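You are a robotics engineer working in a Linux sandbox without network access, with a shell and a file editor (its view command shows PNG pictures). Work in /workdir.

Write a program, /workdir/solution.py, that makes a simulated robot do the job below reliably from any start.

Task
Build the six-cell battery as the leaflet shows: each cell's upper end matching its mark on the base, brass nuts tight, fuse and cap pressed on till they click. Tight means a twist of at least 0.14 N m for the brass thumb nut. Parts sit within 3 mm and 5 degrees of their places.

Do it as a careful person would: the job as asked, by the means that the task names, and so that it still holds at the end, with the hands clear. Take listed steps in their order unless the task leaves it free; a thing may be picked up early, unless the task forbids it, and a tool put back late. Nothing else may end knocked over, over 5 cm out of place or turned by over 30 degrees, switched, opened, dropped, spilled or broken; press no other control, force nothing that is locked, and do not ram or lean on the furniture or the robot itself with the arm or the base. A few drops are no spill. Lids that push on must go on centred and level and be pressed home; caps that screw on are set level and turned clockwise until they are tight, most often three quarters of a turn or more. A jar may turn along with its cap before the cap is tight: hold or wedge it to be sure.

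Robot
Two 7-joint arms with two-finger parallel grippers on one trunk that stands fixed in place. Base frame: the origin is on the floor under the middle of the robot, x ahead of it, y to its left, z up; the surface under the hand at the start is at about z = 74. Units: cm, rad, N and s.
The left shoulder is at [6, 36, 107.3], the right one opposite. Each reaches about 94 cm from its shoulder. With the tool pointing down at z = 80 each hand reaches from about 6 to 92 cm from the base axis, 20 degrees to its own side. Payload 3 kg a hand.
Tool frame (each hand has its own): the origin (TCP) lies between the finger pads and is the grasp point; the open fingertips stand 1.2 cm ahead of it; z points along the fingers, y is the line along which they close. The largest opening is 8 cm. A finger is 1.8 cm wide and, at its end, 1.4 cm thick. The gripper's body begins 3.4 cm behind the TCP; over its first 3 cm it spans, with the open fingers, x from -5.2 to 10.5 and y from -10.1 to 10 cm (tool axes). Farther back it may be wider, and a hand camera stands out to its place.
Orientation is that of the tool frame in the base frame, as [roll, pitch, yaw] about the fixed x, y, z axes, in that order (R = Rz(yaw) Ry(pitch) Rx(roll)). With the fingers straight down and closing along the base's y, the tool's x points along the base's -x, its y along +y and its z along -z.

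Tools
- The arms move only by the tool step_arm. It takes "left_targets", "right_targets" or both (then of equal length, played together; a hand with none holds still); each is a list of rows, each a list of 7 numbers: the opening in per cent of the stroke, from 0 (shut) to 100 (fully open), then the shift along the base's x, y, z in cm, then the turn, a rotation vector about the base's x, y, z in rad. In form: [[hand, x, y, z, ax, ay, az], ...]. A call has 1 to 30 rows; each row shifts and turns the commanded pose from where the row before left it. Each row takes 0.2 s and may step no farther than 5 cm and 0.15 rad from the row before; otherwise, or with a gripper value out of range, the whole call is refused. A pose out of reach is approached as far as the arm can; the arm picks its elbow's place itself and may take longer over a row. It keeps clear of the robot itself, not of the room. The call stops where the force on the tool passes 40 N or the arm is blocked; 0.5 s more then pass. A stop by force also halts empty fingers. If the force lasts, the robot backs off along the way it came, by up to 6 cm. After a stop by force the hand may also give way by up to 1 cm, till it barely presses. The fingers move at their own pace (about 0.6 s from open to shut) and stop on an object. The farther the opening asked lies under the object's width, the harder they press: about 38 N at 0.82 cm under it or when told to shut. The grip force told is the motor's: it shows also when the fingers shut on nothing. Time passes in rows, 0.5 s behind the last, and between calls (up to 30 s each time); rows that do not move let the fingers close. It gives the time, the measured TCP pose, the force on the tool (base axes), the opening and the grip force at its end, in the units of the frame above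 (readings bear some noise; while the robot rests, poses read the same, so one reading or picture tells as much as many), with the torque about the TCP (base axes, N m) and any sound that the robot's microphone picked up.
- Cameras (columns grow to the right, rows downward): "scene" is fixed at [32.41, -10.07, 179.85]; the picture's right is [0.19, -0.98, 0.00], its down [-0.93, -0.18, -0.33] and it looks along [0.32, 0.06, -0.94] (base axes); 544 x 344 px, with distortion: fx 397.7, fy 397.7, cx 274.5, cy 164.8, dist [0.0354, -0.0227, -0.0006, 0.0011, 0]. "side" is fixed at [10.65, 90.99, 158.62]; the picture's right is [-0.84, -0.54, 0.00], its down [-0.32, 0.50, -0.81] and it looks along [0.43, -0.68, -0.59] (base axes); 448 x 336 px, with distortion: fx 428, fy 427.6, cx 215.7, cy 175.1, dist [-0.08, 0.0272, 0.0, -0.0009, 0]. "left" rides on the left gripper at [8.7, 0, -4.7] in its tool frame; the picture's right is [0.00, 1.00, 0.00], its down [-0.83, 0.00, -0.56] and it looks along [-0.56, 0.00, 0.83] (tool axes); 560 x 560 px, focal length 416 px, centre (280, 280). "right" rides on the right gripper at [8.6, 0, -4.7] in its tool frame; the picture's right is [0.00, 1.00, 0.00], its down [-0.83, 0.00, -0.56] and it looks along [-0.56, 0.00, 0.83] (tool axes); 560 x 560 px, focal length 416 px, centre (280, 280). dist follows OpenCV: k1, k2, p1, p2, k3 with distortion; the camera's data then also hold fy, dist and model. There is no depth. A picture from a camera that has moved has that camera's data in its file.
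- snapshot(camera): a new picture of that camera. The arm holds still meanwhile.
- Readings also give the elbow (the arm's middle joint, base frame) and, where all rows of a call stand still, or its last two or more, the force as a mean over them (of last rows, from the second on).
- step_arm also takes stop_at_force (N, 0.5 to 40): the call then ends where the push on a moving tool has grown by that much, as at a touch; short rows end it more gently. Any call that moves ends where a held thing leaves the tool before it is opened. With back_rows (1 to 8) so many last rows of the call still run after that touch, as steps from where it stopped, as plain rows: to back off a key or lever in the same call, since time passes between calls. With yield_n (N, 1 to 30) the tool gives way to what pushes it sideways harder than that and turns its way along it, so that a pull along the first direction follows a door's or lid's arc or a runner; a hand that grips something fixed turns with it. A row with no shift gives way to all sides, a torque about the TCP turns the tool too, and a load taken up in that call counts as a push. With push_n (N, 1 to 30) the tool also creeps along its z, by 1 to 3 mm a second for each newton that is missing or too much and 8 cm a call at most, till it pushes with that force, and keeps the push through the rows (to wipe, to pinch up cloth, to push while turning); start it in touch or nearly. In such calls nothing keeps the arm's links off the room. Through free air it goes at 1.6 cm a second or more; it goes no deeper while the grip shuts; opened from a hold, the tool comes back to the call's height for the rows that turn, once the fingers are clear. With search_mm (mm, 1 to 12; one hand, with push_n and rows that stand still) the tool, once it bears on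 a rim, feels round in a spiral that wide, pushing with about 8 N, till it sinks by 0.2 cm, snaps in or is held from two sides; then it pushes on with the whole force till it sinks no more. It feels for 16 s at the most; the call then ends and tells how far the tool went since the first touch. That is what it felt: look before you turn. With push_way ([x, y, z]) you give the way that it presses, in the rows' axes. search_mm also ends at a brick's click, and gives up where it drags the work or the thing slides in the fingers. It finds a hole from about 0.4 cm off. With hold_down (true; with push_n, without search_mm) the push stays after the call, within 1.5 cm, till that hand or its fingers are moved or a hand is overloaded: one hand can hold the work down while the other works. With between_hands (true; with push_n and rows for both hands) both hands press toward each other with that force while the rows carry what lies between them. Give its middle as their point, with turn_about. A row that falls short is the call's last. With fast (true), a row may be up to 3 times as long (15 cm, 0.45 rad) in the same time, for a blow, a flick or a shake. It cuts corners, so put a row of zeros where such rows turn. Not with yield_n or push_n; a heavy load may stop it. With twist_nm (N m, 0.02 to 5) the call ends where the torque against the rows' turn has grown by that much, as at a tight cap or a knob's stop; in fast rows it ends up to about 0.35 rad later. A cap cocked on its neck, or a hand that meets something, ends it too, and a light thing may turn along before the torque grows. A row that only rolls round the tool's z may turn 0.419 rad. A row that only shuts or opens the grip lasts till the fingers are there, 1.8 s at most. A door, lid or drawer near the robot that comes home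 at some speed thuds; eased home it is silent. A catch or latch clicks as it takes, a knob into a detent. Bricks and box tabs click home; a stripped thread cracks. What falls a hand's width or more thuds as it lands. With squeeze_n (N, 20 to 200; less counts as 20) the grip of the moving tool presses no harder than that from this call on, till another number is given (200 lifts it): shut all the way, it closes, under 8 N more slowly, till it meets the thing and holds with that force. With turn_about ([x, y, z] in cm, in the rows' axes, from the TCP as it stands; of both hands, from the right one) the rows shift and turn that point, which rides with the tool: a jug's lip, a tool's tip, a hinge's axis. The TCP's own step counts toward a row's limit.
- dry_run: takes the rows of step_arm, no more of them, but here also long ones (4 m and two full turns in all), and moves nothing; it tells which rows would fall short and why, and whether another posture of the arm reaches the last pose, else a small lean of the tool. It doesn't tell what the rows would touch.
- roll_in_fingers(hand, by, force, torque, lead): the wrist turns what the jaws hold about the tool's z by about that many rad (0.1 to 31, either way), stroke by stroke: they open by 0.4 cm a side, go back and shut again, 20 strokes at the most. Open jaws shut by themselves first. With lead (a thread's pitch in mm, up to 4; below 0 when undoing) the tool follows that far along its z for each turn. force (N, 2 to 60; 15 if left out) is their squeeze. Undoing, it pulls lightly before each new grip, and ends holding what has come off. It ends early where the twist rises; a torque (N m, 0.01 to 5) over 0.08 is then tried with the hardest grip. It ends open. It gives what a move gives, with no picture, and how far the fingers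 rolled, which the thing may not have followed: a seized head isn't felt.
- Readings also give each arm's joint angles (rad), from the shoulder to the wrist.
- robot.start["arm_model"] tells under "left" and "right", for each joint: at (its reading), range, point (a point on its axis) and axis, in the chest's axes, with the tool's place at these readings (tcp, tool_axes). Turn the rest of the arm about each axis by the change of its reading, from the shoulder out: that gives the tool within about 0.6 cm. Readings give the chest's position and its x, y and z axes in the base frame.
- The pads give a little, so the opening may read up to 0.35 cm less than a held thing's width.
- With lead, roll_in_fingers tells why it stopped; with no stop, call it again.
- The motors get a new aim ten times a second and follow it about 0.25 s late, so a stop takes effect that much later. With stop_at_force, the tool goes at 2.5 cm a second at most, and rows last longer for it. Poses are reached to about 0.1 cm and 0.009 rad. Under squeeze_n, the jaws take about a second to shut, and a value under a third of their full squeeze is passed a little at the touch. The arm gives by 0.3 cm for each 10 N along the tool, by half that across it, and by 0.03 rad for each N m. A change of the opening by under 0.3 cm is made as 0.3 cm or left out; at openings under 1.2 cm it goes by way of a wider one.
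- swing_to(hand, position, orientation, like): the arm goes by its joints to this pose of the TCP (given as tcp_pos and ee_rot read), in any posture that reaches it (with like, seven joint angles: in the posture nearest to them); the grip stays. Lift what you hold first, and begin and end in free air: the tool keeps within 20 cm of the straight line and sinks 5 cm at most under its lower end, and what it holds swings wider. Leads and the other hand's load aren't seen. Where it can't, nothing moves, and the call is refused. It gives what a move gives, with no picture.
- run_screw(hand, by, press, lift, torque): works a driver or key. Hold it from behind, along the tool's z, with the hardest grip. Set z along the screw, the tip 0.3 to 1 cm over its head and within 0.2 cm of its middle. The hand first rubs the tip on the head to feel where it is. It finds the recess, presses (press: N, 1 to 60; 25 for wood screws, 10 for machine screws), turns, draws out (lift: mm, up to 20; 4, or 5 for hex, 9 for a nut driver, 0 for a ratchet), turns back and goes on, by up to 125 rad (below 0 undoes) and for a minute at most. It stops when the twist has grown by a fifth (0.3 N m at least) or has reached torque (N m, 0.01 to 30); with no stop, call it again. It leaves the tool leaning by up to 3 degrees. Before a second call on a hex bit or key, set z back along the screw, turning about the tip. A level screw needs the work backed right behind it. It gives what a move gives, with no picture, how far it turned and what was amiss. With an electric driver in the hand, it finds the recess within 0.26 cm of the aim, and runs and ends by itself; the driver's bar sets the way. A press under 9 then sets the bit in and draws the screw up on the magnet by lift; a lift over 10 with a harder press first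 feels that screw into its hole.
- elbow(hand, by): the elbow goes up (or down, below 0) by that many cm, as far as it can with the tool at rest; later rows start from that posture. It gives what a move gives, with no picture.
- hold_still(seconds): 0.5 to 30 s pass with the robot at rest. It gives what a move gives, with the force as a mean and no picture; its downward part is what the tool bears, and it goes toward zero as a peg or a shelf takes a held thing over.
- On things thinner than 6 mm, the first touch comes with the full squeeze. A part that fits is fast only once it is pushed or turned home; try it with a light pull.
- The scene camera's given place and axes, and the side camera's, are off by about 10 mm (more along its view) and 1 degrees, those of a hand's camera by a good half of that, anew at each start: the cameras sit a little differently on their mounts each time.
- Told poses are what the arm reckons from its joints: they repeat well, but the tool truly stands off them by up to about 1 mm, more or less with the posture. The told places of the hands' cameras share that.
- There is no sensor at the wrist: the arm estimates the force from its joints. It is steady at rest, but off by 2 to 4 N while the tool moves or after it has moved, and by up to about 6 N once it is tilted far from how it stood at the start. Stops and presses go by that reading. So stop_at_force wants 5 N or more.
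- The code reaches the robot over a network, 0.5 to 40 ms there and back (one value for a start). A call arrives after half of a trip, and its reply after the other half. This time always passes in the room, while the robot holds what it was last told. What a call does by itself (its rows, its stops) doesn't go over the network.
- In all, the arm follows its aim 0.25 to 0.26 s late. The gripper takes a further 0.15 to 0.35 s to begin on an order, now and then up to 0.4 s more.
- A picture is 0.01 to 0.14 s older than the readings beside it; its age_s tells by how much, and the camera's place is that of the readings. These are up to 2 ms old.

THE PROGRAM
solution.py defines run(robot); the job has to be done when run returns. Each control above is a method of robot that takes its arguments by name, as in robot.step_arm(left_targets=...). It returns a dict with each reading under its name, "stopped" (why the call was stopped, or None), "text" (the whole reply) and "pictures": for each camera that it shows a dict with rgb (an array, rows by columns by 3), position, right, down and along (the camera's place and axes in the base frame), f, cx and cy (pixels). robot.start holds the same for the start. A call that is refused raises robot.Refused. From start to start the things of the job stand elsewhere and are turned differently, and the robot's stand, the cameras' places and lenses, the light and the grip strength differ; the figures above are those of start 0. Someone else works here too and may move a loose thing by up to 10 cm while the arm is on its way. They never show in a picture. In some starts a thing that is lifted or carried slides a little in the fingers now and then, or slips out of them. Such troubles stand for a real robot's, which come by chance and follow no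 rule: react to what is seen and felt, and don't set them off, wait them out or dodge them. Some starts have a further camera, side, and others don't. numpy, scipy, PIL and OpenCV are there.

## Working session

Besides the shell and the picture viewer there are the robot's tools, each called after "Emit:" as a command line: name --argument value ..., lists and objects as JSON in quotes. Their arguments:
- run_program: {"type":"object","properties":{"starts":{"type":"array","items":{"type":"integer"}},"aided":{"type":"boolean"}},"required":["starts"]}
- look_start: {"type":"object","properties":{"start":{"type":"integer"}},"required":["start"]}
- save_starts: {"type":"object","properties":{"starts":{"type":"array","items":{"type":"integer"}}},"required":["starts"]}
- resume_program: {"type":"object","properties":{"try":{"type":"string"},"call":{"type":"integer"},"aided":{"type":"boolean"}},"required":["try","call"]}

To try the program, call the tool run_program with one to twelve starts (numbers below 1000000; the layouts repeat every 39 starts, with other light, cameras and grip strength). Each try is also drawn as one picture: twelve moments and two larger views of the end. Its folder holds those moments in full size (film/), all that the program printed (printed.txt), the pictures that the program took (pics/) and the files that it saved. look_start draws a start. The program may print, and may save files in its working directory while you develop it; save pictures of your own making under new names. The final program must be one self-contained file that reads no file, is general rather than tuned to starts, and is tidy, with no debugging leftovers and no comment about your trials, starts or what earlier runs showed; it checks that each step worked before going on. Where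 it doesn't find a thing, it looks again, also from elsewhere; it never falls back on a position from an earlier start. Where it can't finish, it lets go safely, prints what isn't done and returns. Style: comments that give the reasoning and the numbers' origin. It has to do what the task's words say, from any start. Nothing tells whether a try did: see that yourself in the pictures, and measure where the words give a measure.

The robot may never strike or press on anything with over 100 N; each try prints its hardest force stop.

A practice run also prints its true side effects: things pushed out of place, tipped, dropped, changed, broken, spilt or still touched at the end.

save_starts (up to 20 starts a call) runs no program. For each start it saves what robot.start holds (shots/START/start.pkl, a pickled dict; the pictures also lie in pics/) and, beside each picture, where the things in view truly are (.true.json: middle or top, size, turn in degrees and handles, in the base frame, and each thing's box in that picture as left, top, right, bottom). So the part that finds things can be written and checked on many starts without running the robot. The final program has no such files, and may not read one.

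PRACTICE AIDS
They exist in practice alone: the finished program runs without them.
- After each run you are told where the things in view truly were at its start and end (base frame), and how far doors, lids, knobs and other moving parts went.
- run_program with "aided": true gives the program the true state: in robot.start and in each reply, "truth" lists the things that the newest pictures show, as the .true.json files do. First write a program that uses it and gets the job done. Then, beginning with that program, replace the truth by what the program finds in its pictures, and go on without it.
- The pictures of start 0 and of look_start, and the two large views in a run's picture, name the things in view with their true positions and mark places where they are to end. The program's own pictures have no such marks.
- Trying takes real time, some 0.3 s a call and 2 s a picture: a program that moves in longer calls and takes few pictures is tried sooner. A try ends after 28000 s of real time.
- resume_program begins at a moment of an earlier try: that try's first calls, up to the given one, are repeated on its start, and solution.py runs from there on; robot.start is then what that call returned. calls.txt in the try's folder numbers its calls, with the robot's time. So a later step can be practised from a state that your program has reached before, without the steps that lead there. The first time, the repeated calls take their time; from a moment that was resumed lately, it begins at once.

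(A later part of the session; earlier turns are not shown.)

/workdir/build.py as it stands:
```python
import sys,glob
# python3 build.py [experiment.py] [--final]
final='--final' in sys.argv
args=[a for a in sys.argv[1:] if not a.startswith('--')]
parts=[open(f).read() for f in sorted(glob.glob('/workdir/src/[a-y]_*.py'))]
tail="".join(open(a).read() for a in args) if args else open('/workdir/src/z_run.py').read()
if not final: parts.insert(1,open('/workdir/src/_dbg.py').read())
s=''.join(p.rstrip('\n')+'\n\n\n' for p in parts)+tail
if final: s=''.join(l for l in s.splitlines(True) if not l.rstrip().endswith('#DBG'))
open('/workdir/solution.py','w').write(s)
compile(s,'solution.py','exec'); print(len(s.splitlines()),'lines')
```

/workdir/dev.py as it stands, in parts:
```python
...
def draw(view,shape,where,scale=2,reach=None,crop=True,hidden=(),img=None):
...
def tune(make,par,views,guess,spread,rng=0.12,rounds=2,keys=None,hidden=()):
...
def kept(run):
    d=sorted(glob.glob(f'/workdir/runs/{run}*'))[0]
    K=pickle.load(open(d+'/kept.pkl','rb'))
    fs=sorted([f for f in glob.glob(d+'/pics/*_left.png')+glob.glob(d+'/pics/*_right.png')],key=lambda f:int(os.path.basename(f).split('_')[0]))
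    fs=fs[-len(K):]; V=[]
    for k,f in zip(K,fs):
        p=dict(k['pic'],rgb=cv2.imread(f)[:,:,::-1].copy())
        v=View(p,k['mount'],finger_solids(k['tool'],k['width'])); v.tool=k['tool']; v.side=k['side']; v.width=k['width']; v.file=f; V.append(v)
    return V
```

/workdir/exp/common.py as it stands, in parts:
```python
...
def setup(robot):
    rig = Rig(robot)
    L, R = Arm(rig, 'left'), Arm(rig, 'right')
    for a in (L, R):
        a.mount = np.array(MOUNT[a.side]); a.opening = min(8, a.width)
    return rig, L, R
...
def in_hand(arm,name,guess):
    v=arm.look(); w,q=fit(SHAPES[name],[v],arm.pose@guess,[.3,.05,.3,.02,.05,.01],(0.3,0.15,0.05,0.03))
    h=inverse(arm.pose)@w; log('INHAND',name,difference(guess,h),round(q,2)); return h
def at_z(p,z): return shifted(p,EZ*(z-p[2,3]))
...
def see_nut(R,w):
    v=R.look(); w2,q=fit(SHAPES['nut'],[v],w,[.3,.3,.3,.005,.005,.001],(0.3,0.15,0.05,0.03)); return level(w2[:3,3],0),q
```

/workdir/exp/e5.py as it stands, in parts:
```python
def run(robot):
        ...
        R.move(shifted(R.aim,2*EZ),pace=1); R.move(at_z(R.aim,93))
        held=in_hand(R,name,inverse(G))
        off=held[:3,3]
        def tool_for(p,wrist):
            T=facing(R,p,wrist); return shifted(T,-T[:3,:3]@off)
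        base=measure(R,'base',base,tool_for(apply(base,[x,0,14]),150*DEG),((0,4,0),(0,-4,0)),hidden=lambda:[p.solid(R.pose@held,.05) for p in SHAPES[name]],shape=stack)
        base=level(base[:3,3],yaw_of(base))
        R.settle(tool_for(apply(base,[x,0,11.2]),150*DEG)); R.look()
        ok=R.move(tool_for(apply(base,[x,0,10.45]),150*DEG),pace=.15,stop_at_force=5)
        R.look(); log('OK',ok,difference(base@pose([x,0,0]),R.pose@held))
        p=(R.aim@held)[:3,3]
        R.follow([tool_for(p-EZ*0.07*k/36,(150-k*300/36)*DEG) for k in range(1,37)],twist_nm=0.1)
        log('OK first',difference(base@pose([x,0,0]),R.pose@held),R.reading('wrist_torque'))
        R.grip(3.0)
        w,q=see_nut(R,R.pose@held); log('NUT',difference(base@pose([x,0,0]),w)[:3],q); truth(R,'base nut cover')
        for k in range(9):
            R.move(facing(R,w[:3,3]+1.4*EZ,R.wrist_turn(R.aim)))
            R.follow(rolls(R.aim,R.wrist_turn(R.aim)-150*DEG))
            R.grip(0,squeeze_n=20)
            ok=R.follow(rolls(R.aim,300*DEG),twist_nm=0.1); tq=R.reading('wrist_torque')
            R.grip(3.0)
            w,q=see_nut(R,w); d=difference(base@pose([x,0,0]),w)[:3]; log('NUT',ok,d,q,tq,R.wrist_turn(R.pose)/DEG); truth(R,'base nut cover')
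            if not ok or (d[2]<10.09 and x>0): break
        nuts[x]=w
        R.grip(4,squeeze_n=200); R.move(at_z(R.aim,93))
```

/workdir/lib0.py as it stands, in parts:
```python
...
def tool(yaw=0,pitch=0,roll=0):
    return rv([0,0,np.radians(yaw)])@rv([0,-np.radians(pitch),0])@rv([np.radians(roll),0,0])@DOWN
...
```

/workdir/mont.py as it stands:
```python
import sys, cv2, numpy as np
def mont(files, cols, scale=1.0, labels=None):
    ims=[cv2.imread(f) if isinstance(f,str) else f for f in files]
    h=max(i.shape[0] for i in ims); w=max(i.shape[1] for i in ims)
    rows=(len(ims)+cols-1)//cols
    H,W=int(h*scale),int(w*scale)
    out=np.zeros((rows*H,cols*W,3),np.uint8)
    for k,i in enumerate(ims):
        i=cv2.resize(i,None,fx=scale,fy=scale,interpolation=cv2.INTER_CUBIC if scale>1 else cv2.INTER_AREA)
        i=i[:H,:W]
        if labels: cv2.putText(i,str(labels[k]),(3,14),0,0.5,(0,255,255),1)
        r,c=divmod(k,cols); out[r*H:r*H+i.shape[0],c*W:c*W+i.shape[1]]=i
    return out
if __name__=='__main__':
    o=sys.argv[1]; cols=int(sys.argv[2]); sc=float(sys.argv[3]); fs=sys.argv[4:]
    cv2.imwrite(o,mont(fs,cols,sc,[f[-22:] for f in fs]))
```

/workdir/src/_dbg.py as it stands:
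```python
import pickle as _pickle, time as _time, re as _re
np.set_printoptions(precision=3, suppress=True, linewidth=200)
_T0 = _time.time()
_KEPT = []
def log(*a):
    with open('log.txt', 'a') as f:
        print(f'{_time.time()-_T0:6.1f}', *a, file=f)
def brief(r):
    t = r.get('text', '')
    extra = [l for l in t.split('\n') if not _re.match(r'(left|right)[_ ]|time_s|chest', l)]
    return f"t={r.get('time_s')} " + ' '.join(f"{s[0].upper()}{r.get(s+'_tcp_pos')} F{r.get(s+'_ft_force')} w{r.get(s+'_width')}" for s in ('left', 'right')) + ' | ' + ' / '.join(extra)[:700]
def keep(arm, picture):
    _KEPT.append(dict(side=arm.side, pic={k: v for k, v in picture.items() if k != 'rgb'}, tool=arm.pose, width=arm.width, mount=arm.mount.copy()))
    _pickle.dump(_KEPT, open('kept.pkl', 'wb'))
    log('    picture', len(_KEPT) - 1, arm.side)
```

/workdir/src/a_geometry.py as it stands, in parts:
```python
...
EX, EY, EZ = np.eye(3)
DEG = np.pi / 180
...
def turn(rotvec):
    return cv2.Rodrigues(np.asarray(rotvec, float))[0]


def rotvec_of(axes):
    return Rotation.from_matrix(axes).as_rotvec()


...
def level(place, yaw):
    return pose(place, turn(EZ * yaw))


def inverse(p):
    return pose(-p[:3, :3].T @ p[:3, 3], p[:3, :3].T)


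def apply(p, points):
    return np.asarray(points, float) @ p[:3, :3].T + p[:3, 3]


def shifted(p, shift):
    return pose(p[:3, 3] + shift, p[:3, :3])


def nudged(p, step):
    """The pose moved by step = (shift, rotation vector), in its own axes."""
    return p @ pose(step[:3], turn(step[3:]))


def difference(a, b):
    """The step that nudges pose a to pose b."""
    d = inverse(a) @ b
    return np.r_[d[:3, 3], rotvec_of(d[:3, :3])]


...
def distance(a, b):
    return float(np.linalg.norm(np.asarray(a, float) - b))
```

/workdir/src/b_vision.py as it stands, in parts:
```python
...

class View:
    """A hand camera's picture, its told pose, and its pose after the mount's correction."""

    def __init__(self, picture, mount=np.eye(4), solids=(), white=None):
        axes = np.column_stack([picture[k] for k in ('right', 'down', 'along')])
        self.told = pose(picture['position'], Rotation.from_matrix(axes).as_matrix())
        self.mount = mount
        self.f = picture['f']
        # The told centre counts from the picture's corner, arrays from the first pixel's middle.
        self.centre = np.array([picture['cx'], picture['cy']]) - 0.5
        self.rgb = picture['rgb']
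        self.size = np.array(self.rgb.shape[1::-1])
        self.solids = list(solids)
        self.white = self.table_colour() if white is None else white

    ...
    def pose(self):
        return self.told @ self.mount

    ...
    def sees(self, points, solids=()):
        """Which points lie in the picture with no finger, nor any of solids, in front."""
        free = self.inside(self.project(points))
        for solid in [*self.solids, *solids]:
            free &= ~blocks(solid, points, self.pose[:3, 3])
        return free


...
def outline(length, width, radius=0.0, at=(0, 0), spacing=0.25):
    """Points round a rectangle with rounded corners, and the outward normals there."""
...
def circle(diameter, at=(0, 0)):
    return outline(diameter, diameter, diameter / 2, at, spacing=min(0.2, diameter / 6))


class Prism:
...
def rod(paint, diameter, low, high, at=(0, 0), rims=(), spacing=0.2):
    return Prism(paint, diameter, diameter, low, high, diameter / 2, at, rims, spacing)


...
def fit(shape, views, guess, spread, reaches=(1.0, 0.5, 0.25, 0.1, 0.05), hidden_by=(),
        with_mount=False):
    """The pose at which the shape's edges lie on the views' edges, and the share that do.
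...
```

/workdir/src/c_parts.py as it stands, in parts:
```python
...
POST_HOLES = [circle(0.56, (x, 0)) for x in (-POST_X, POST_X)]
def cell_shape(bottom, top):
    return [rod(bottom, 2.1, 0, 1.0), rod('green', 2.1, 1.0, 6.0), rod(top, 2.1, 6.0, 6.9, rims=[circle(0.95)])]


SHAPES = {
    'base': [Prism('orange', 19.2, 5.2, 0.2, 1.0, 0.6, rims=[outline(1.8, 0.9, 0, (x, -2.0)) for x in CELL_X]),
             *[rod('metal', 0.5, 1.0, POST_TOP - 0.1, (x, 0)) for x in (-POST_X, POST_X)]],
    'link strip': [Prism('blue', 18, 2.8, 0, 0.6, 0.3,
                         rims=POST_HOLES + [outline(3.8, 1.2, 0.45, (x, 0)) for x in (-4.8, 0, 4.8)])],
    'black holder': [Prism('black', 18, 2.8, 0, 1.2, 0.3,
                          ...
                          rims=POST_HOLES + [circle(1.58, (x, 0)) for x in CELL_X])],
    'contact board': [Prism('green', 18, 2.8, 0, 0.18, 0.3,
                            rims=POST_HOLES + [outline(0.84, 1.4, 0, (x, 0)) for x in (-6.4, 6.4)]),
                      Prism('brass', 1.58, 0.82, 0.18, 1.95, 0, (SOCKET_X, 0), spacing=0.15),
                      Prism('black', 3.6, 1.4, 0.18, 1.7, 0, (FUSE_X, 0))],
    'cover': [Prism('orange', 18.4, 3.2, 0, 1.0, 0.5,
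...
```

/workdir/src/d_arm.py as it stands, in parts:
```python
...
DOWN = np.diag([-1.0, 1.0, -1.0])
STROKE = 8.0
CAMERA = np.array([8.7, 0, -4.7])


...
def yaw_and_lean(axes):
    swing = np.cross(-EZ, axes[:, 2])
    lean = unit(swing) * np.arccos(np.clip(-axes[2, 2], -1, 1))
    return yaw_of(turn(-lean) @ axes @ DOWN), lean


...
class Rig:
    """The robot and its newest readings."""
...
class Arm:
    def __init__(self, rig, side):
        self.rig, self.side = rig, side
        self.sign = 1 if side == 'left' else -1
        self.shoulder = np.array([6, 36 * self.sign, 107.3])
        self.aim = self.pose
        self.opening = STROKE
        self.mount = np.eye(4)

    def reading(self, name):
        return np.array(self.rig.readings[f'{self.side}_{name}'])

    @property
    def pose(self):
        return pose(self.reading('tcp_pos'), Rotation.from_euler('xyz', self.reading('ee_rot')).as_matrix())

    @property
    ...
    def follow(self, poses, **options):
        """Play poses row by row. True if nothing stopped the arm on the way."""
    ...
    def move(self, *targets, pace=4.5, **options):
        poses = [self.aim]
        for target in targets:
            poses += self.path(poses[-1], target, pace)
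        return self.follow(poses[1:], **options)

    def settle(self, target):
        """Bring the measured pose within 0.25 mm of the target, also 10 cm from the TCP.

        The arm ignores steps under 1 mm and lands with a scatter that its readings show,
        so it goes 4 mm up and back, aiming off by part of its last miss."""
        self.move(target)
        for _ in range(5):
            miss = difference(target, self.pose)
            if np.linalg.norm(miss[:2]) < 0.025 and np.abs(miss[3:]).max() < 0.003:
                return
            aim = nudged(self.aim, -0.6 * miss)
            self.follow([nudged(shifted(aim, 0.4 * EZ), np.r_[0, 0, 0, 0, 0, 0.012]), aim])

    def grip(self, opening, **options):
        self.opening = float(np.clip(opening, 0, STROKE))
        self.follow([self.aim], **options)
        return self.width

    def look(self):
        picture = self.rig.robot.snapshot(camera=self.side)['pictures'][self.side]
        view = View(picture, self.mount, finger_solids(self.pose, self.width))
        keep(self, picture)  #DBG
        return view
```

View /workdir/tmp/a.png

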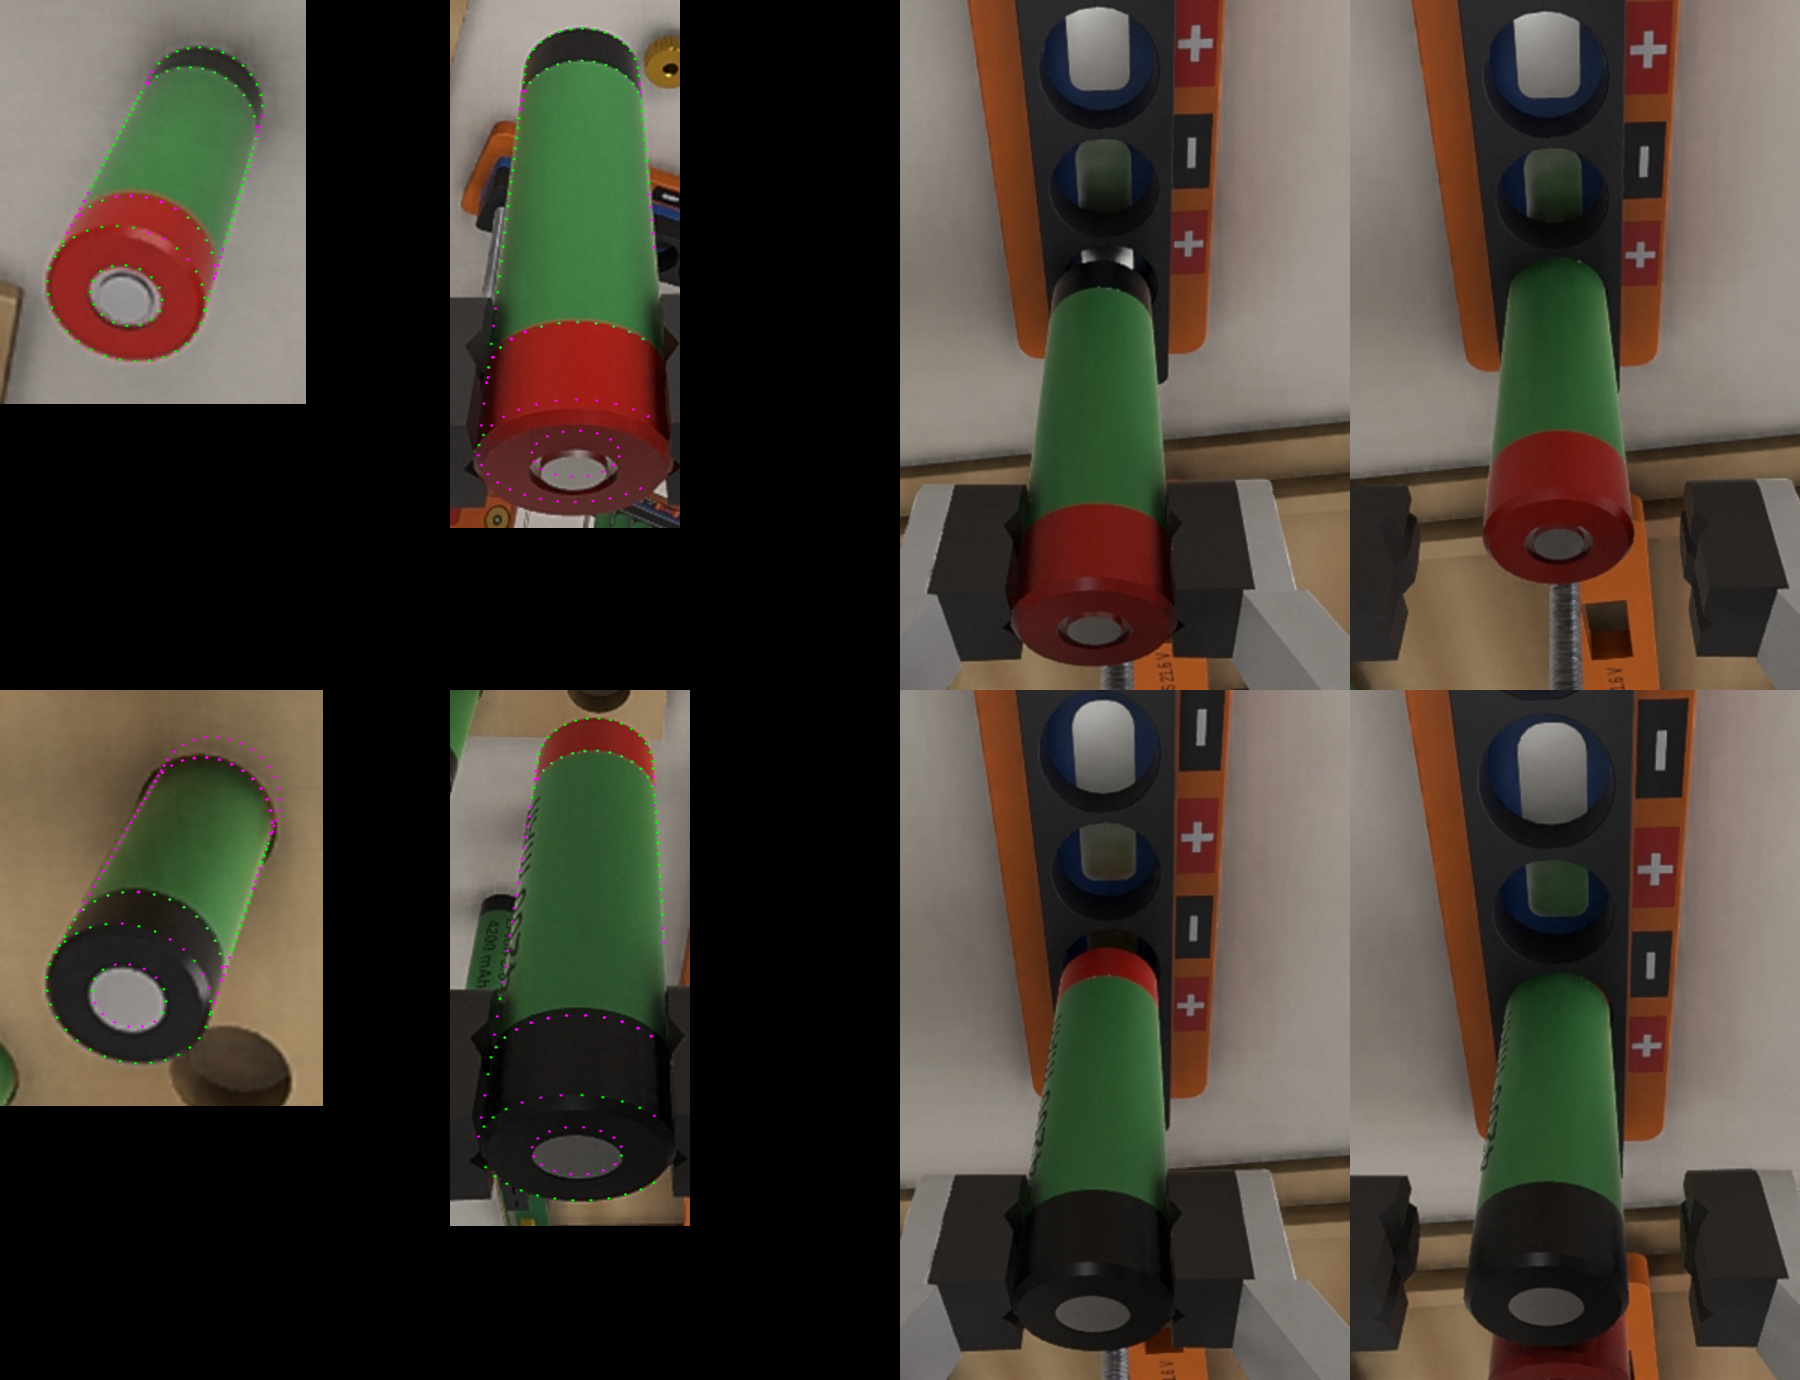

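```bash
cd /workdir && cat > t7.py <<'E'
from dev import *
import inspect
def defaults(f): return {k:v.default for k,v in inspect.signature(f).parameters.items()}
V=kept('009')
def plus(D=2.1,bb=1.0,rb=1.05,T=1.95,ch=.08,disc=.97,b0=.06):
    return [rod('black',D,b0,bb),rod('green',D,bb,7-rb),rod('red',D,7-rb,7-ch),rod('red',T,6.99,7.0,rims=[circle(disc)])]
def minus(D=2.1,bb=1.0,T=1.95,ch=.08,disc=.97):
    return [rod('green',D,2.7,7-bb),rod('black',D,7-bb,7-ch),rod('black',T,6.99,7.0,rims=[circle(disc)])]
def near(c,Vs,d=27): return [v for v in Vs if v.sees(np.array([c,np.array(c)+7*EZ])).all() and distance(v.pose[:3,3],c)<d]
ims=[]
for f,c,Vs in ((plus,[73.9,-2.15,74.1],V[:16]),(plus,[79.9,-24.43,74.15],V[:30]),(minus,[74.15,-15.65,74.75],V[:37]),(minus,[68.5,-25.7,74.75],V[:23])):
    vs=near(c,Vs); print(len(vs))
    par,w=tune(f,defaults(f),vs,level(c,0),[.5,.5,.5,.001,.001,.001],rng=.08)
    ims.append(draw(min(vs,key=lambda v:distance(v.pose[:3,3],c)),f(**par),w,3))
V=kept('010'); 
def board(H=.18,sl=1.58,sw=.82,sh=1.95,bl=3.6,bw=1.4,bh=1.7,sx=-4.,bx=3.2):
    return [Prism('green',18,2.8,0,H,.3,rims=POST_HOLES+[outline(.84,1.4,0,(x,0)) for x in(-6.4,6.4)]),Prism('brass',sl,sw,H,sh,0.05,(sx,0),spacing=.12),Prism('black',bl,bw,H,bh,0.1,(bx,0),spacing=.12)]
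vs=V[10:12]+[v for v in kept('008')[10:13] if v.width>3]+V[20:22][:0]
par,w=tune(board,defaults(board),vs,level([75.15,22.4,75.4],-90*DEG),[.5,.5,.5,.002,.002,.05],rng=.08); 
cv2.imwrite('tmp/a.png',mont(ims,4,1))
E
time python3 t7.py
```

```text
4
{'D': 2.107, 'bb': 1.0, 'rb': 1.077, 'T': 1.897, 'ch': 0.093, 'disc': 0.957, 'b0': 0.04} q 0.47 cost 0.503 [73.908 -2.128 74.117] [ 0.086 -0.024 -0.   ]
4
{'D': 2.073, 'bb': 1.02, 'rb': 1.11, 'T': 1.903, 'ch': 0.107, 'disc': 0.95, 'b0': 0.087} q 0.57 cost 0.471 [ 79.905 -24.468  74.221] [-0.118 -0.154 -0.   ]
5
{'D': 2.067, 'bb': 1.1, 'T': 1.897, 'ch': 0.1, 'disc': 0.97} q 0.59 cost 0.435 [ 74.164 -15.64   74.767] [-0.053 -0.176  0.   ]
5
{'D': 2.093, 'bb': 1.1, 'T': 1.897, 'ch': 0.127, 'disc': 0.963} q 0.48 cost 0.45 [ 68.368 -25.709  74.806] [-0.     0.004  0.   ]
{'H': 0.193, 'sl': 1.593, 'sw': 0.853, 'sh': 2.057, 'bl': 3.573, 'bw': 1.387, 'bh': 1.68, 'sx': -4.04, 'bx': 3.213} q 0.92 cost 0.373 [75.173 22.408 75.393] [  0.309  -0.327 -89.924]
real	0m34.511s
user	0m34.530s
sys	0m0.104s
```

```bash
cd /workdir && python3 - <<'E'
s=open('src/c_parts.py').read()
a=s.index("    return [rod(bottom"); b=s.index("SHAPES = {")
s=s[:a]+"""    return [rod(bottom, 2.1, 0.08, 1.1), rod('green', 2.1, 1.1, 5.9), rod(top, 2.1, 5.9, 6.9),
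            rod(top, 1.9, 6.95, 7.0, rims=[circle(0.96)])]


"""+s[b:]
s=s.replace("18, 2.8, 0, 0.18, 0.3","18, 2.8, 0, 0.2, 0.3").replace("1.58, 0.82, 0.18, 1.95, 0,","1.6, 0.84, 0.2, 2.0, 0.05,").replace("1.4, 0.18, 1.7, 0,","1.4, 0.2, 1.7, 0.1,")
open('src/c_parts.py','w').write(s)
s=open('exp/e5.py').read()
s=s.replace("        R.grip(3.0)\n        w,q=see_nut(R,R.pose@held)","        R.grip(3.0)\n        w,q=see_nut(R,R.pose@held)")
s=s.replace("if not ok or (d[2]","if q<0.15: return\n            if not ok or (d[2]")
s=s.replace("        for k in range(9):","        if q<0.15: return\n        for k in range(9):").replace("[x,0,10.45]","[x,0,10.4]")
open('exp/e5.py','w').write(s)
E
python3 build.py exp/common.py exp/e5.py
```

```text
634 lines
```

Emit:
resume_program --try "010_start36" --call 292 --aided true

```text
start 36: the program ran to its end; ended at 324 s after 30 calls; force stops 0; side effects: none; picture: runs/013_start36/film.png
truly, at the start (base frame, cm): battery base middle [62.4, -1.3, 79.4], turned -95.0 degrees; link strip middle [57.1, 22.3, 75.7], turned -90.0 degrees; black cell holder middle [69.1, 22.4, 76.0], turned -90.0 degrees; grey cell holder middle [39.3, -0.4, 74.6], turned 153.0 degrees; contact board middle [75.1, 22.4, 76.4], turned -90.0 degrees; battery cover middle [63.1, 22.4, 75.9], turned -90.0 degrees; lithium cell middle [46.2, -10.5, 77.5], turned 89.0 degrees; lithium cell middle [68.6, -20.6, 78.1], turned -93.0 degrees; lithium cell middle [79.9, -24.5, 77.5], turned -46.0 degrees; lithium cell middle [74.1, -15.7, 78.1], turned -93.0 degrees; lithium cell middle [73.9, -2.3, 77.5], turned -17.0 degrees; lithium cell middle [68.4, -25.8, 78.1], turned -93.0 degrees; brass thumb nut middle [53.7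, -4.9, 74.6], turned 130.0 degrees; brass thumb nut middle [51.0, 0.9, 74.6], turned -24.0 degrees; purple fuse middle [78.8, -5.7, 74.4], turned 29.0 degrees; red socket cap middle [71.4, -7.3, 74.8], turned 94.0 degrees
truly, at the end (base frame, cm): battery base middle [62.5, -1.2, 79.4], turned -95.0 degrees; link strip middle [62.5, -1.2, 75.3], turned -95.0 degrees; black cell holder middle [62.5, -1.2, 76.2], turned -95.0 degrees; grey cell holder middle [62.5, -1.2, 82.2], turned -95.0 degrees; contact board middle [62.5, -1.2, 83.8], turned -95.0 degrees; battery cover middle [62.5, -1.2, 83.5], turned -95.0 degrees; lithium cell middle [63.0, 4.8, 79.1], turned 153.0 degrees; lithium cell middle [62.8, 2.4, 79.1], turned -99.0 degrees; lithium cell middle [62.1, -4.8, 79.1], turned -51.0 degrees; lithium cell middle [61.9, -7.2, 79.1], turned -98.0 degrees; lithium cell middle [62.6, 0.0, 79.1], turned 96.0 degrees; lithium cell middle [62.4, -2.4, 79.1], turned -99.0 degrees; brass thumb nut middle [61.7, -8.4, 84.9], turned 69.0 degrees; brass thumb nut middle [51.0, 0.9, 74.6], turned -24.0 degrees; purple fuse middle [78.8, -5.7, 74.4], turned 29.0 degrees; red socket cap middle [71.4, -7.3, 74.8], turned 94.0 degrees
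```

```bash
cd /workdir; ./lg | grep -v picture | grep -E "^runs|FIT|INH|vs|OK|stopped|TRUTH|Err|ound|NUT|before|after" | sed 's/brass thumb //g;s/battery //g;s/L\[[^|]* R\[/R[/' | cut -c1-200; ./lg | grep -v picture | sed 's/L\[[^|]* R\[/R[/' | grep step_arm | sed -n '22,28p' | cut -c1-150
```

```text
runs/013_start36
   3.2 FIT nut [53.705 -4.721 74.08 ] rot [-0.116  0.801 -0.   ] 0.8
   4.7 before [-0.014 -0.013  0.047  0.     0.     0.   ]
   5.5 after [0.016 0.107 0.05  0.    0.    0.   ]
   7.6 INHAND nut [ 0.229  0.09   0.026 -0.004 -0.011 -0.   ] 0.63
  13.4 FIT base [62.582 -1.073 74.123] rot [  0.469   0.087 -95.702] 0.6
  20.2     step_arm {'right_targets': 7, 'stop_at_force': 5} t=314.5 R[61.87, -9.01, 86.23] F[2.0, 1.0, 1.5] w1.87 | stopped in row 6 (right hand): the force on the tool changed by as much as was aske
  20.7 OK False [ 0.004  0.014 10.732 -0.003 -0.008 -0.675]
  43.4 OK first [-0.003 -0.035 10.762 -0.007 -0.012  0.381] [-0.2   0.25 -0.07]
  46.3 NUT [-0.073  0.085 10.71 ] 0.01818181818181818
  46.7 TRUTH [('base', [62.5, -1.2, 79.4], -95.0, 0), ('cover', [62.5, -1.2, 83.5], -95.0, 0), ('nut', [61.7, -8.4, 84.9], 69.0, 40), ('nut', [51.0, 0.9, 74.6], -24.0, 0)]
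```

```bash
cd /workdir && cat > t4.py <<'E'
from dev import *
V=kept('013'); ims=[]
N=SHAPES['nut']
w,q=fit(N,V[:3],level([53.7,-4.8,74],0),[.5,.5,.5,.002,.002,.01]); print(w[:3,3],q)
def d(v,w,s=3): return draw(v,N,w,s,crop=False)[330*3:560*3,150*3:380*3]
h=inverse(V[3].tool)@w; print('expected',h[:3,3])
for k in (2,3,4,5,7,8):
    v=V[k]
    w2,q=fit(N,[v],v.tool@h,[.3,.3,.3,.002,.002,.01],(0.2,0.1,0.05,0.03)); print(k,(inverse(v.tool)@w2)[:3,3],q)
    ims.append(d(v,w2))
cv2.imwrite('tmp/a.png',mont(ims,3,.85))
E
python3 t4.py
```

```text
[53.702 -4.726 74.122] 0.7344398340248963
expected [-0.039  0.01   1.308]
2 [-0.059 -0.045  1.275] 0.6445783132530121
3 [-0.051  0.123  1.3  ] 0.6423357664233577
4 [0.004 0.148 1.257] 0.6838235294117647
5 [-0.049 -0.048  1.326] 0.6861313868613139
7 [-0.074 -0.02   1.352] 0.6716417910447762
8 [-0.115 -0.018  1.356] 0.6716417910447762
```

View /workdir/tmp/a.png

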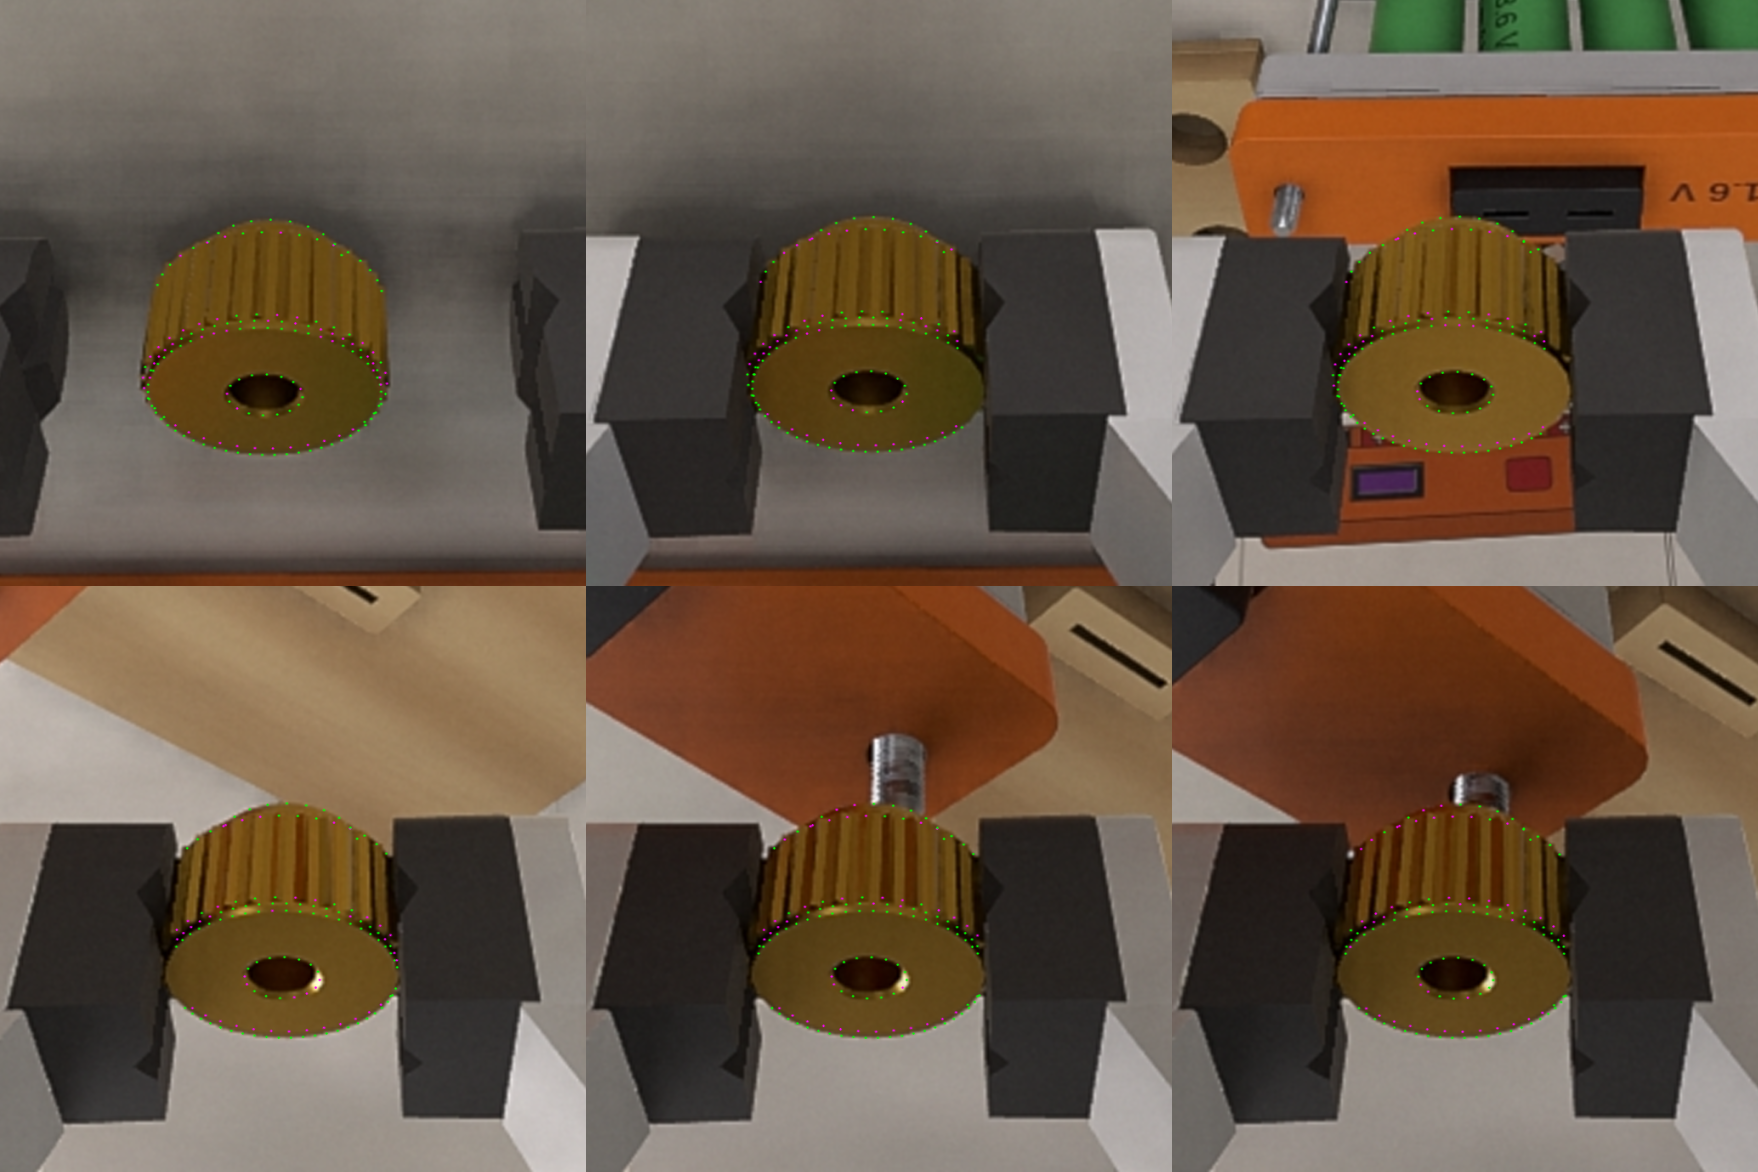

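```bash
cd /workdir && cat > t4.py <<'E'
from dev import *
for r in ('013','008'):
  V=kept(r)
  ref=inverse(V[0].tool)@V[0].told; print(ref)
  for v in V[:12]:
    print(v.tool[:3,3],np.round(yaw_and_lean(v.tool[:3,:3])[0]/DEG),(inverse(v.tool)@v.told)[:3,3],difference(ref,inverse(v.tool)@v.told)[3:],np.abs(v.told[:3,:3]).max())
K=pickle.load(open('runs/013_start36/kept.pkl','rb')); print(K[5]['pic'])
E
python3 t4.py
```

```text
[[ 0.001 -0.826 -0.564  8.585]
 [ 1.     0.     0.001  0.067]
 [-0.    -0.564  0.826 -4.709]
 [ 0.     0.     0.     1.   ]]
[53.62 -0.83 90.96] -0.0 [ 8.585  0.067 -4.709] [0. 0. 0.] 0.9999993109415707
[53.68 -8.89 90.97] -0.0 [ 8.626  0.062 -4.746] [ 0.001 -0.    -0.001] 0.9999984564677661
[53.64 -4.68 75.4 ] -5.0 [ 8.599  0.05  -4.747] [0.001 0.    0.   ] 0.9962240362784511
[53.66 -4.73 75.43] -5.0 [ 8.6    0.07  -4.737] [0.001 0.    0.001] 0.996212201490006
[53.62 -4.7  92.96] -5.0 [ 8.612  0.093 -4.747] [0.001 0.    0.001] 0.9961801510908295
[ 64.44 -12.27  89.16] -140.0 [ 8.617 -0.088 -4.743] [ 0.003 -0.     0.001] 0.8285684742786912
[59.18 -6.13 89.2 ] -139.0 [ 8.62  -0.084 -4.743] [ 0.003 -0.     0.001] 0.8285730187853407
[61.87 -8.99 86.75] -139.0 [ 8.596 -0.066 -4.724] [ 0.003 -0.001  0.   ] 0.8294701125754007
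[61.87 -9.01 86.23] -139.0 [ 8.582 -0.064 -4.735] [ 0.003 -0.001  0.   ] 0.8294970995570573
[61.59 -9.02 86.26] -79.0 [ 8.633 -0.04  -4.75 ] [0.003 0.    0.002] 0.9825868489439975
[[-0.001 -0.828 -0.561  8.601]
 [ 1.    -0.001  0.     0.079]
 [-0.001 -0.561  0.828 -4.784]
 [ 0.     0.     0.     1.   ]]
[61.11 26.25 90.01] -90.0 [ 8.601  0.079 -4.784] [0. 0. 0.] 0.9999996751544135
[53.04 26.33 90.  ] -90.0 [ 8.591  0.052 -4.747] [-0.     0.001 -0.001] 0.9999938329351902
[57.17 26.39 91.96] -90.0 [ 8.611  0.022 -4.757] [ 0.     0.002 -0.001] 0.9999992853133672
[69.69  2.28 88.43] -95.0 [ 8.633  0.056 -4.793] [ 0.    -0.    -0.002] 0.996508671281976
[55.84  3.27 88.41] -95.0 [ 8.637  0.036 -4.774] [-0.     0.001 -0.001] 0.9965036000400961
[62.8   2.78 86.72] -95.0 [ 8.619  0.041 -4.74 ] [ 0.    -0.001 -0.001] 0.9958397819520306
[62.79  2.76 85.1 ] -95.0 [ 8.63   0.051 -4.8  ] [ 0.    -0.001 -0.001] 0.995843957930689
[62.8   2.72 77.41] -95.0 [ 8.616  0.012 -4.79 ] [ 0.    -0.001 -0.002] 0.9958812673585158
[62.77  2.85 77.44] -95.0 [ 8.594  0.071 -4.76 ] [-0.    -0.    -0.001] 0.9966501688318999
[69.73  2.22 89.85] -95.0 [ 8.616  0.043 -4.753] [-0.002  0.002 -0.   ] 0.9965368817392807
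[55.76  3.4  89.86] -95.0 [ 8.621  0.043 -4.77 ] [-0.     0.    -0.001] 0.9966635559985093
[73.09 26.34 89.99] -90.0 [ 8.601  0.06  -4.767] [ 0.    -0.    -0.002] 0.9999937982027128
{'position': array([70.96, -6.65, 93.92]), 'right': array([ 0.646, -0.763, -0.001]), 'down': array([-0.632, -0.536,  0.56 ]), 'along': array([-0.428, -0.361, -0.829]), 'f': 415.5, 'cx': 280.0, 'cy': 280.0, 'age_s': 0.027}
```

```bash
cd /workdir && cat > t4.py <<'E'
from dev import *
def told(p): return pose(p['position'],Rotation.from_matrix(np.column_stack([p[k] for k in('right','down','along')])).as_matrix())
X={'left':[],'right':[]}
for s in range(39):
    st=pickle.load(open(f'shots/{s}/start.pkl','rb'))
    for h in X:
        T=pose(st[h+'_tcp_pos'],Rotation.from_euler('xyz',st[h+'_ee_rot']).as_matrix())
        m=inverse(T)@told(st['pictures'][h]); X[h].append(np.r_[m[:3,3],np.arctan2(-m[0,2],m[2,2]),m[1,1],m[1,2],st['pictures'][h]['f']])
np.set_printoptions(precision=4)
for h in X: print(h,np.mean(X[h],0),np.std(X[h],0))
m=np.mean(X['left']+X['right'],0); a=m[3]
C=pose([m[0],0,m[2]],np.array([[0,-np.cos(a),-np.sin(a)],[1,0,0],[0,-np.sin(a),np.cos(a)]]))
for r in ('008','009','010','012','013'):
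  K=pickle.load(open(sorted(glob.glob(f'runs/{r}*'))[0]+'/kept.pkl','rb'))
  D=[]
  for k in K:
    T=told(k['pic'])@inverse(C); D.append(np.r_[T[:3,3]-k['tool'][:3,3],rotvec_of(T[:3,:3]@k['tool'][:3,:3].T)])
  print(r,K[0]['side'],np.mean(D,0),np.std(D,0))
E
python3 t4.py
```

```text
left [  8.5756  -0.0107  -4.755    0.5975  -0.0001  -0.     415.5   ] [0.0553 0.0494 0.0225 0.001  0.0012 0.0011 0.    ]
right [  8.5688   0.0102  -4.7413   0.5974  -0.0002  -0.0002 415.5   ] [0.0672 0.0714 0.0176 0.0011 0.0011 0.001  0.    ]
008 left [ 0.0535  0.0439  0.0056  0.0012 -0.0008  0.0003] [0.0165 0.0135 0.0177 0.0006 0.0009 0.0007]
009 right [-0.0402  0.062  -0.0065  0.     -0.0008  0.0005] [0.0175 0.0175 0.0158 0.0007 0.0009 0.0007]
010 left [ 0.0511  0.0414  0.0029  0.0007 -0.0008  0.0005] [0.0152 0.0168 0.0164 0.0006 0.0006 0.0006]
012 right [-0.0378  0.0672 -0.0129  0.0007 -0.0006  0.0004] [0.0199 0.0153 0.017  0.0007 0.0007 0.0007]
013 right [-0.0242  0.0777 -0.0132  0.0007 -0.001   0.0004] [0.0145 0.0151 0.0142 0.0005 0.0005 0.0005]
```

```bash
cd /workdir
python3 - <<'E'
s=open('src/d_arm.py').read()
s=s.replace("CAMERA = np.array([8.7, 0, -4.7])\n","")
s=s.replace("""        self.aim = self.pose
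        self.opening = STROKE
        self.mount = np.eye(4)
""","""        self.opening = STROKE
        self.mount = np.eye(4)
        # The tool's readings stand a steady 0.5 mm or so off the camera's told places.
        # Every picture measures that, and all poses here are kept in the camera's terms.
        self.biases = [View(rig.readings['pictures'][side]).tool[:3, 3] - self.reading('tcp_pos')]
        self.aim = self.pose
""")
s=s.replace("""        return pose(self.reading('tcp_pos'), Rotation.from_euler('xyz', self.reading('ee_rot')).as_matrix())
""","""        return pose(self.reading('tcp_pos') + np.mean(self.biases, axis=0),
                    Rotation.from_euler('xyz', self.reading('ee_rot')).as_matrix())
""")
s=s.replace("""        keep(self, picture)  #DBG
""","""        self.biases.append(view.tool[:3, 3] - self.reading('tcp_pos'))
        keep(self, picture)  #DBG
""")
a=s.index("    def settle"); b=s.index("    def grip")
s=s[:a]+'''    def settle(self, target, points=((0, 0, 0),), within=0.035):
        """Go to the target so that points of the tool's frame are right from side to side.

        The arm ignores steps under 1 mm and lands with a scatter that its readings show,
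        so it goes 4 mm up and back, aiming off by most of its last miss."""
        self.move(target)
        for _ in range(6):
            if np.linalg.norm((apply(self.pose, points) - apply(target, points))[:, :2], axis=1).max() < within:
                return
            aim = nudged(self.aim, -0.7 * difference(target, self.pose))
            self.follow([shifted(aim, 0.4 * EZ) @ level((0, 0, 0), 0.012), aim])

'''+s[b:]
open('src/d_arm.py','w').write(s)
s=open('src/b_vision.py').read()
s=s.replace("class View:","""# A hand camera's told pose in its tool's frame: the mean over many starts' readings.
CAMERA = pose((8.572, 0, -4.748), turn(-0.5975 * EY) @ turn(np.pi / 2 * EZ))


class View:""")
s=s.replace("        self.mount = mount\n","        self.tool = self.told @ inverse(CAMERA)\n        self.mount = mount\n",1)
open('src/b_vision.py','w').write(s)
s=open('dev.py').read()
s=s.replace("v.tool=k['tool']; ","")
open('dev.py','w').write(s)
s=open('exp/common.py').read()
s=s.replace("    rig = Rig(robot)\n","    rig = Rig(robot)\n    rig.readings['pictures']={s:robot.snapshot(camera=s)['pictures'][s] for s in ('left','right')}\n")
s=s.replace("[v],arm.pose@guess,[.3,.05,.3,.02,.05,.01]","[v],v.tool@guess,[.3,.1,.3,.02,.05,.01]").replace("h=inverse(arm.pose)@w","h=inverse(v.tool)@w")
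open('exp/common.py','w').write(s)
E
python3 -c "
from dev import *
print(CAMERA); V=kept('013'); print([ (inverse(V[k].tool)@fit(SHAPES['nut'],[V[k]],V[k].tool@pose([0,0,1.3],DOWN),[.3,.3,.3,.002,.002,.01],(.2,.1,.05))[0])[:3,3] for k in (3,4,5,7,8)])"
python3 build.py exp/common.py exp/e5.py
```

```text
[[ 0.    -0.827 -0.563  8.572]
 [ 1.     0.     0.     0.   ]
 [ 0.    -0.563  0.827 -4.748]
 [ 0.     0.     0.     1.   ]]
[array([-0.091,  0.041,  1.301]), array([-0.064,  0.042,  1.281]), array([-0.111,  0.033,  1.314]), array([-0.12 ,  0.038,  1.318]), array([-0.133,  0.039,  1.325])]
643 lines
```

Emit:
resume_program --try "010_start36" --call 292 --aided true

```text
start 36: the program ran to its end; ended at 395 s after 82 calls; force stops 0; side effects: none; picture: runs/014_start36/film.png
truly, at the start (base frame, cm): battery base middle [62.4, -1.3, 79.4], turned -95.0 degrees; link strip middle [57.1, 22.3, 75.7], turned -90.0 degrees; black cell holder middle [69.1, 22.4, 76.0], turned -90.0 degrees; grey cell holder middle [39.3, -0.4, 74.6], turned 153.0 degrees; contact board middle [75.1, 22.4, 76.4], turned -90.0 degrees; battery cover middle [63.1, 22.4, 75.9], turned -90.0 degrees; lithium cell middle [46.2, -10.5, 77.5], turned 89.0 degrees; lithium cell middle [68.6, -20.6, 78.1], turned -93.0 degrees; lithium cell middle [79.9, -24.5, 77.5], turned -46.0 degrees; lithium cell middle [74.1, -15.7, 78.1], turned -93.0 degrees; lithium cell middle [73.9, -2.3, 77.5], turned -17.0 degrees; lithium cell middle [68.4, -25.8, 78.1], turned -93.0 degrees; brass thumb nut middle [53.7, -4.9, 74.6], turned 130.0 degrees; brass thumb nut middle [51.0, 0.9, 74.6], turned -24.0 degrees; purple fuse middle [78.8, -5.7, 74.4], turned 29.0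 degrees; red socket cap middle [71.4, -7.3, 74.8], turned 94.0 degrees
truly, at the end (base frame, cm): battery base middle [62.4, -1.2, 79.4], turned -95.0 degrees; link strip middle [62.4, -1.2, 75.3], turned -96.0 degrees; black cell holder middle [62.5, -1.2, 76.2], turned -96.0 degrees; grey cell holder middle [62.4, -1.2, 82.2], turned -96.0 degrees; contact board middle [62.4, -1.2, 83.8], turned -95.0 degrees; battery cover middle [62.4, -1.2, 83.5], turned -95.0 degrees; lithium cell middle [63.0, 4.7, 79.1], turned 153.0 degrees; lithium cell middle [62.8, 2.4, 79.1], turned -99.0 degrees; lithium cell middle [62.1, -4.8, 79.1], turned -51.0 degrees; lithium cell middle [61.8, -7.2, 79.1], turned -99.0 degrees; lithium cell middle [62.6, 0.0, 79.1], turned 95.0 degrees; lithium cell middle [62.4, -2.4, 79.1], turned -99.0 degrees; brass thumb nut middle [61.7, -9.4, 85.0], turned 61.0 degrees; brass thumb nut middle [63.2, 6.9, 85.0], turned -133.0 degrees; purple fuse middle [78.8, -5.7, 74.4], turned 29.0 degrees; red socket cap middle [71.4, -7.3, 74.8], turned 94.0 degrees
```

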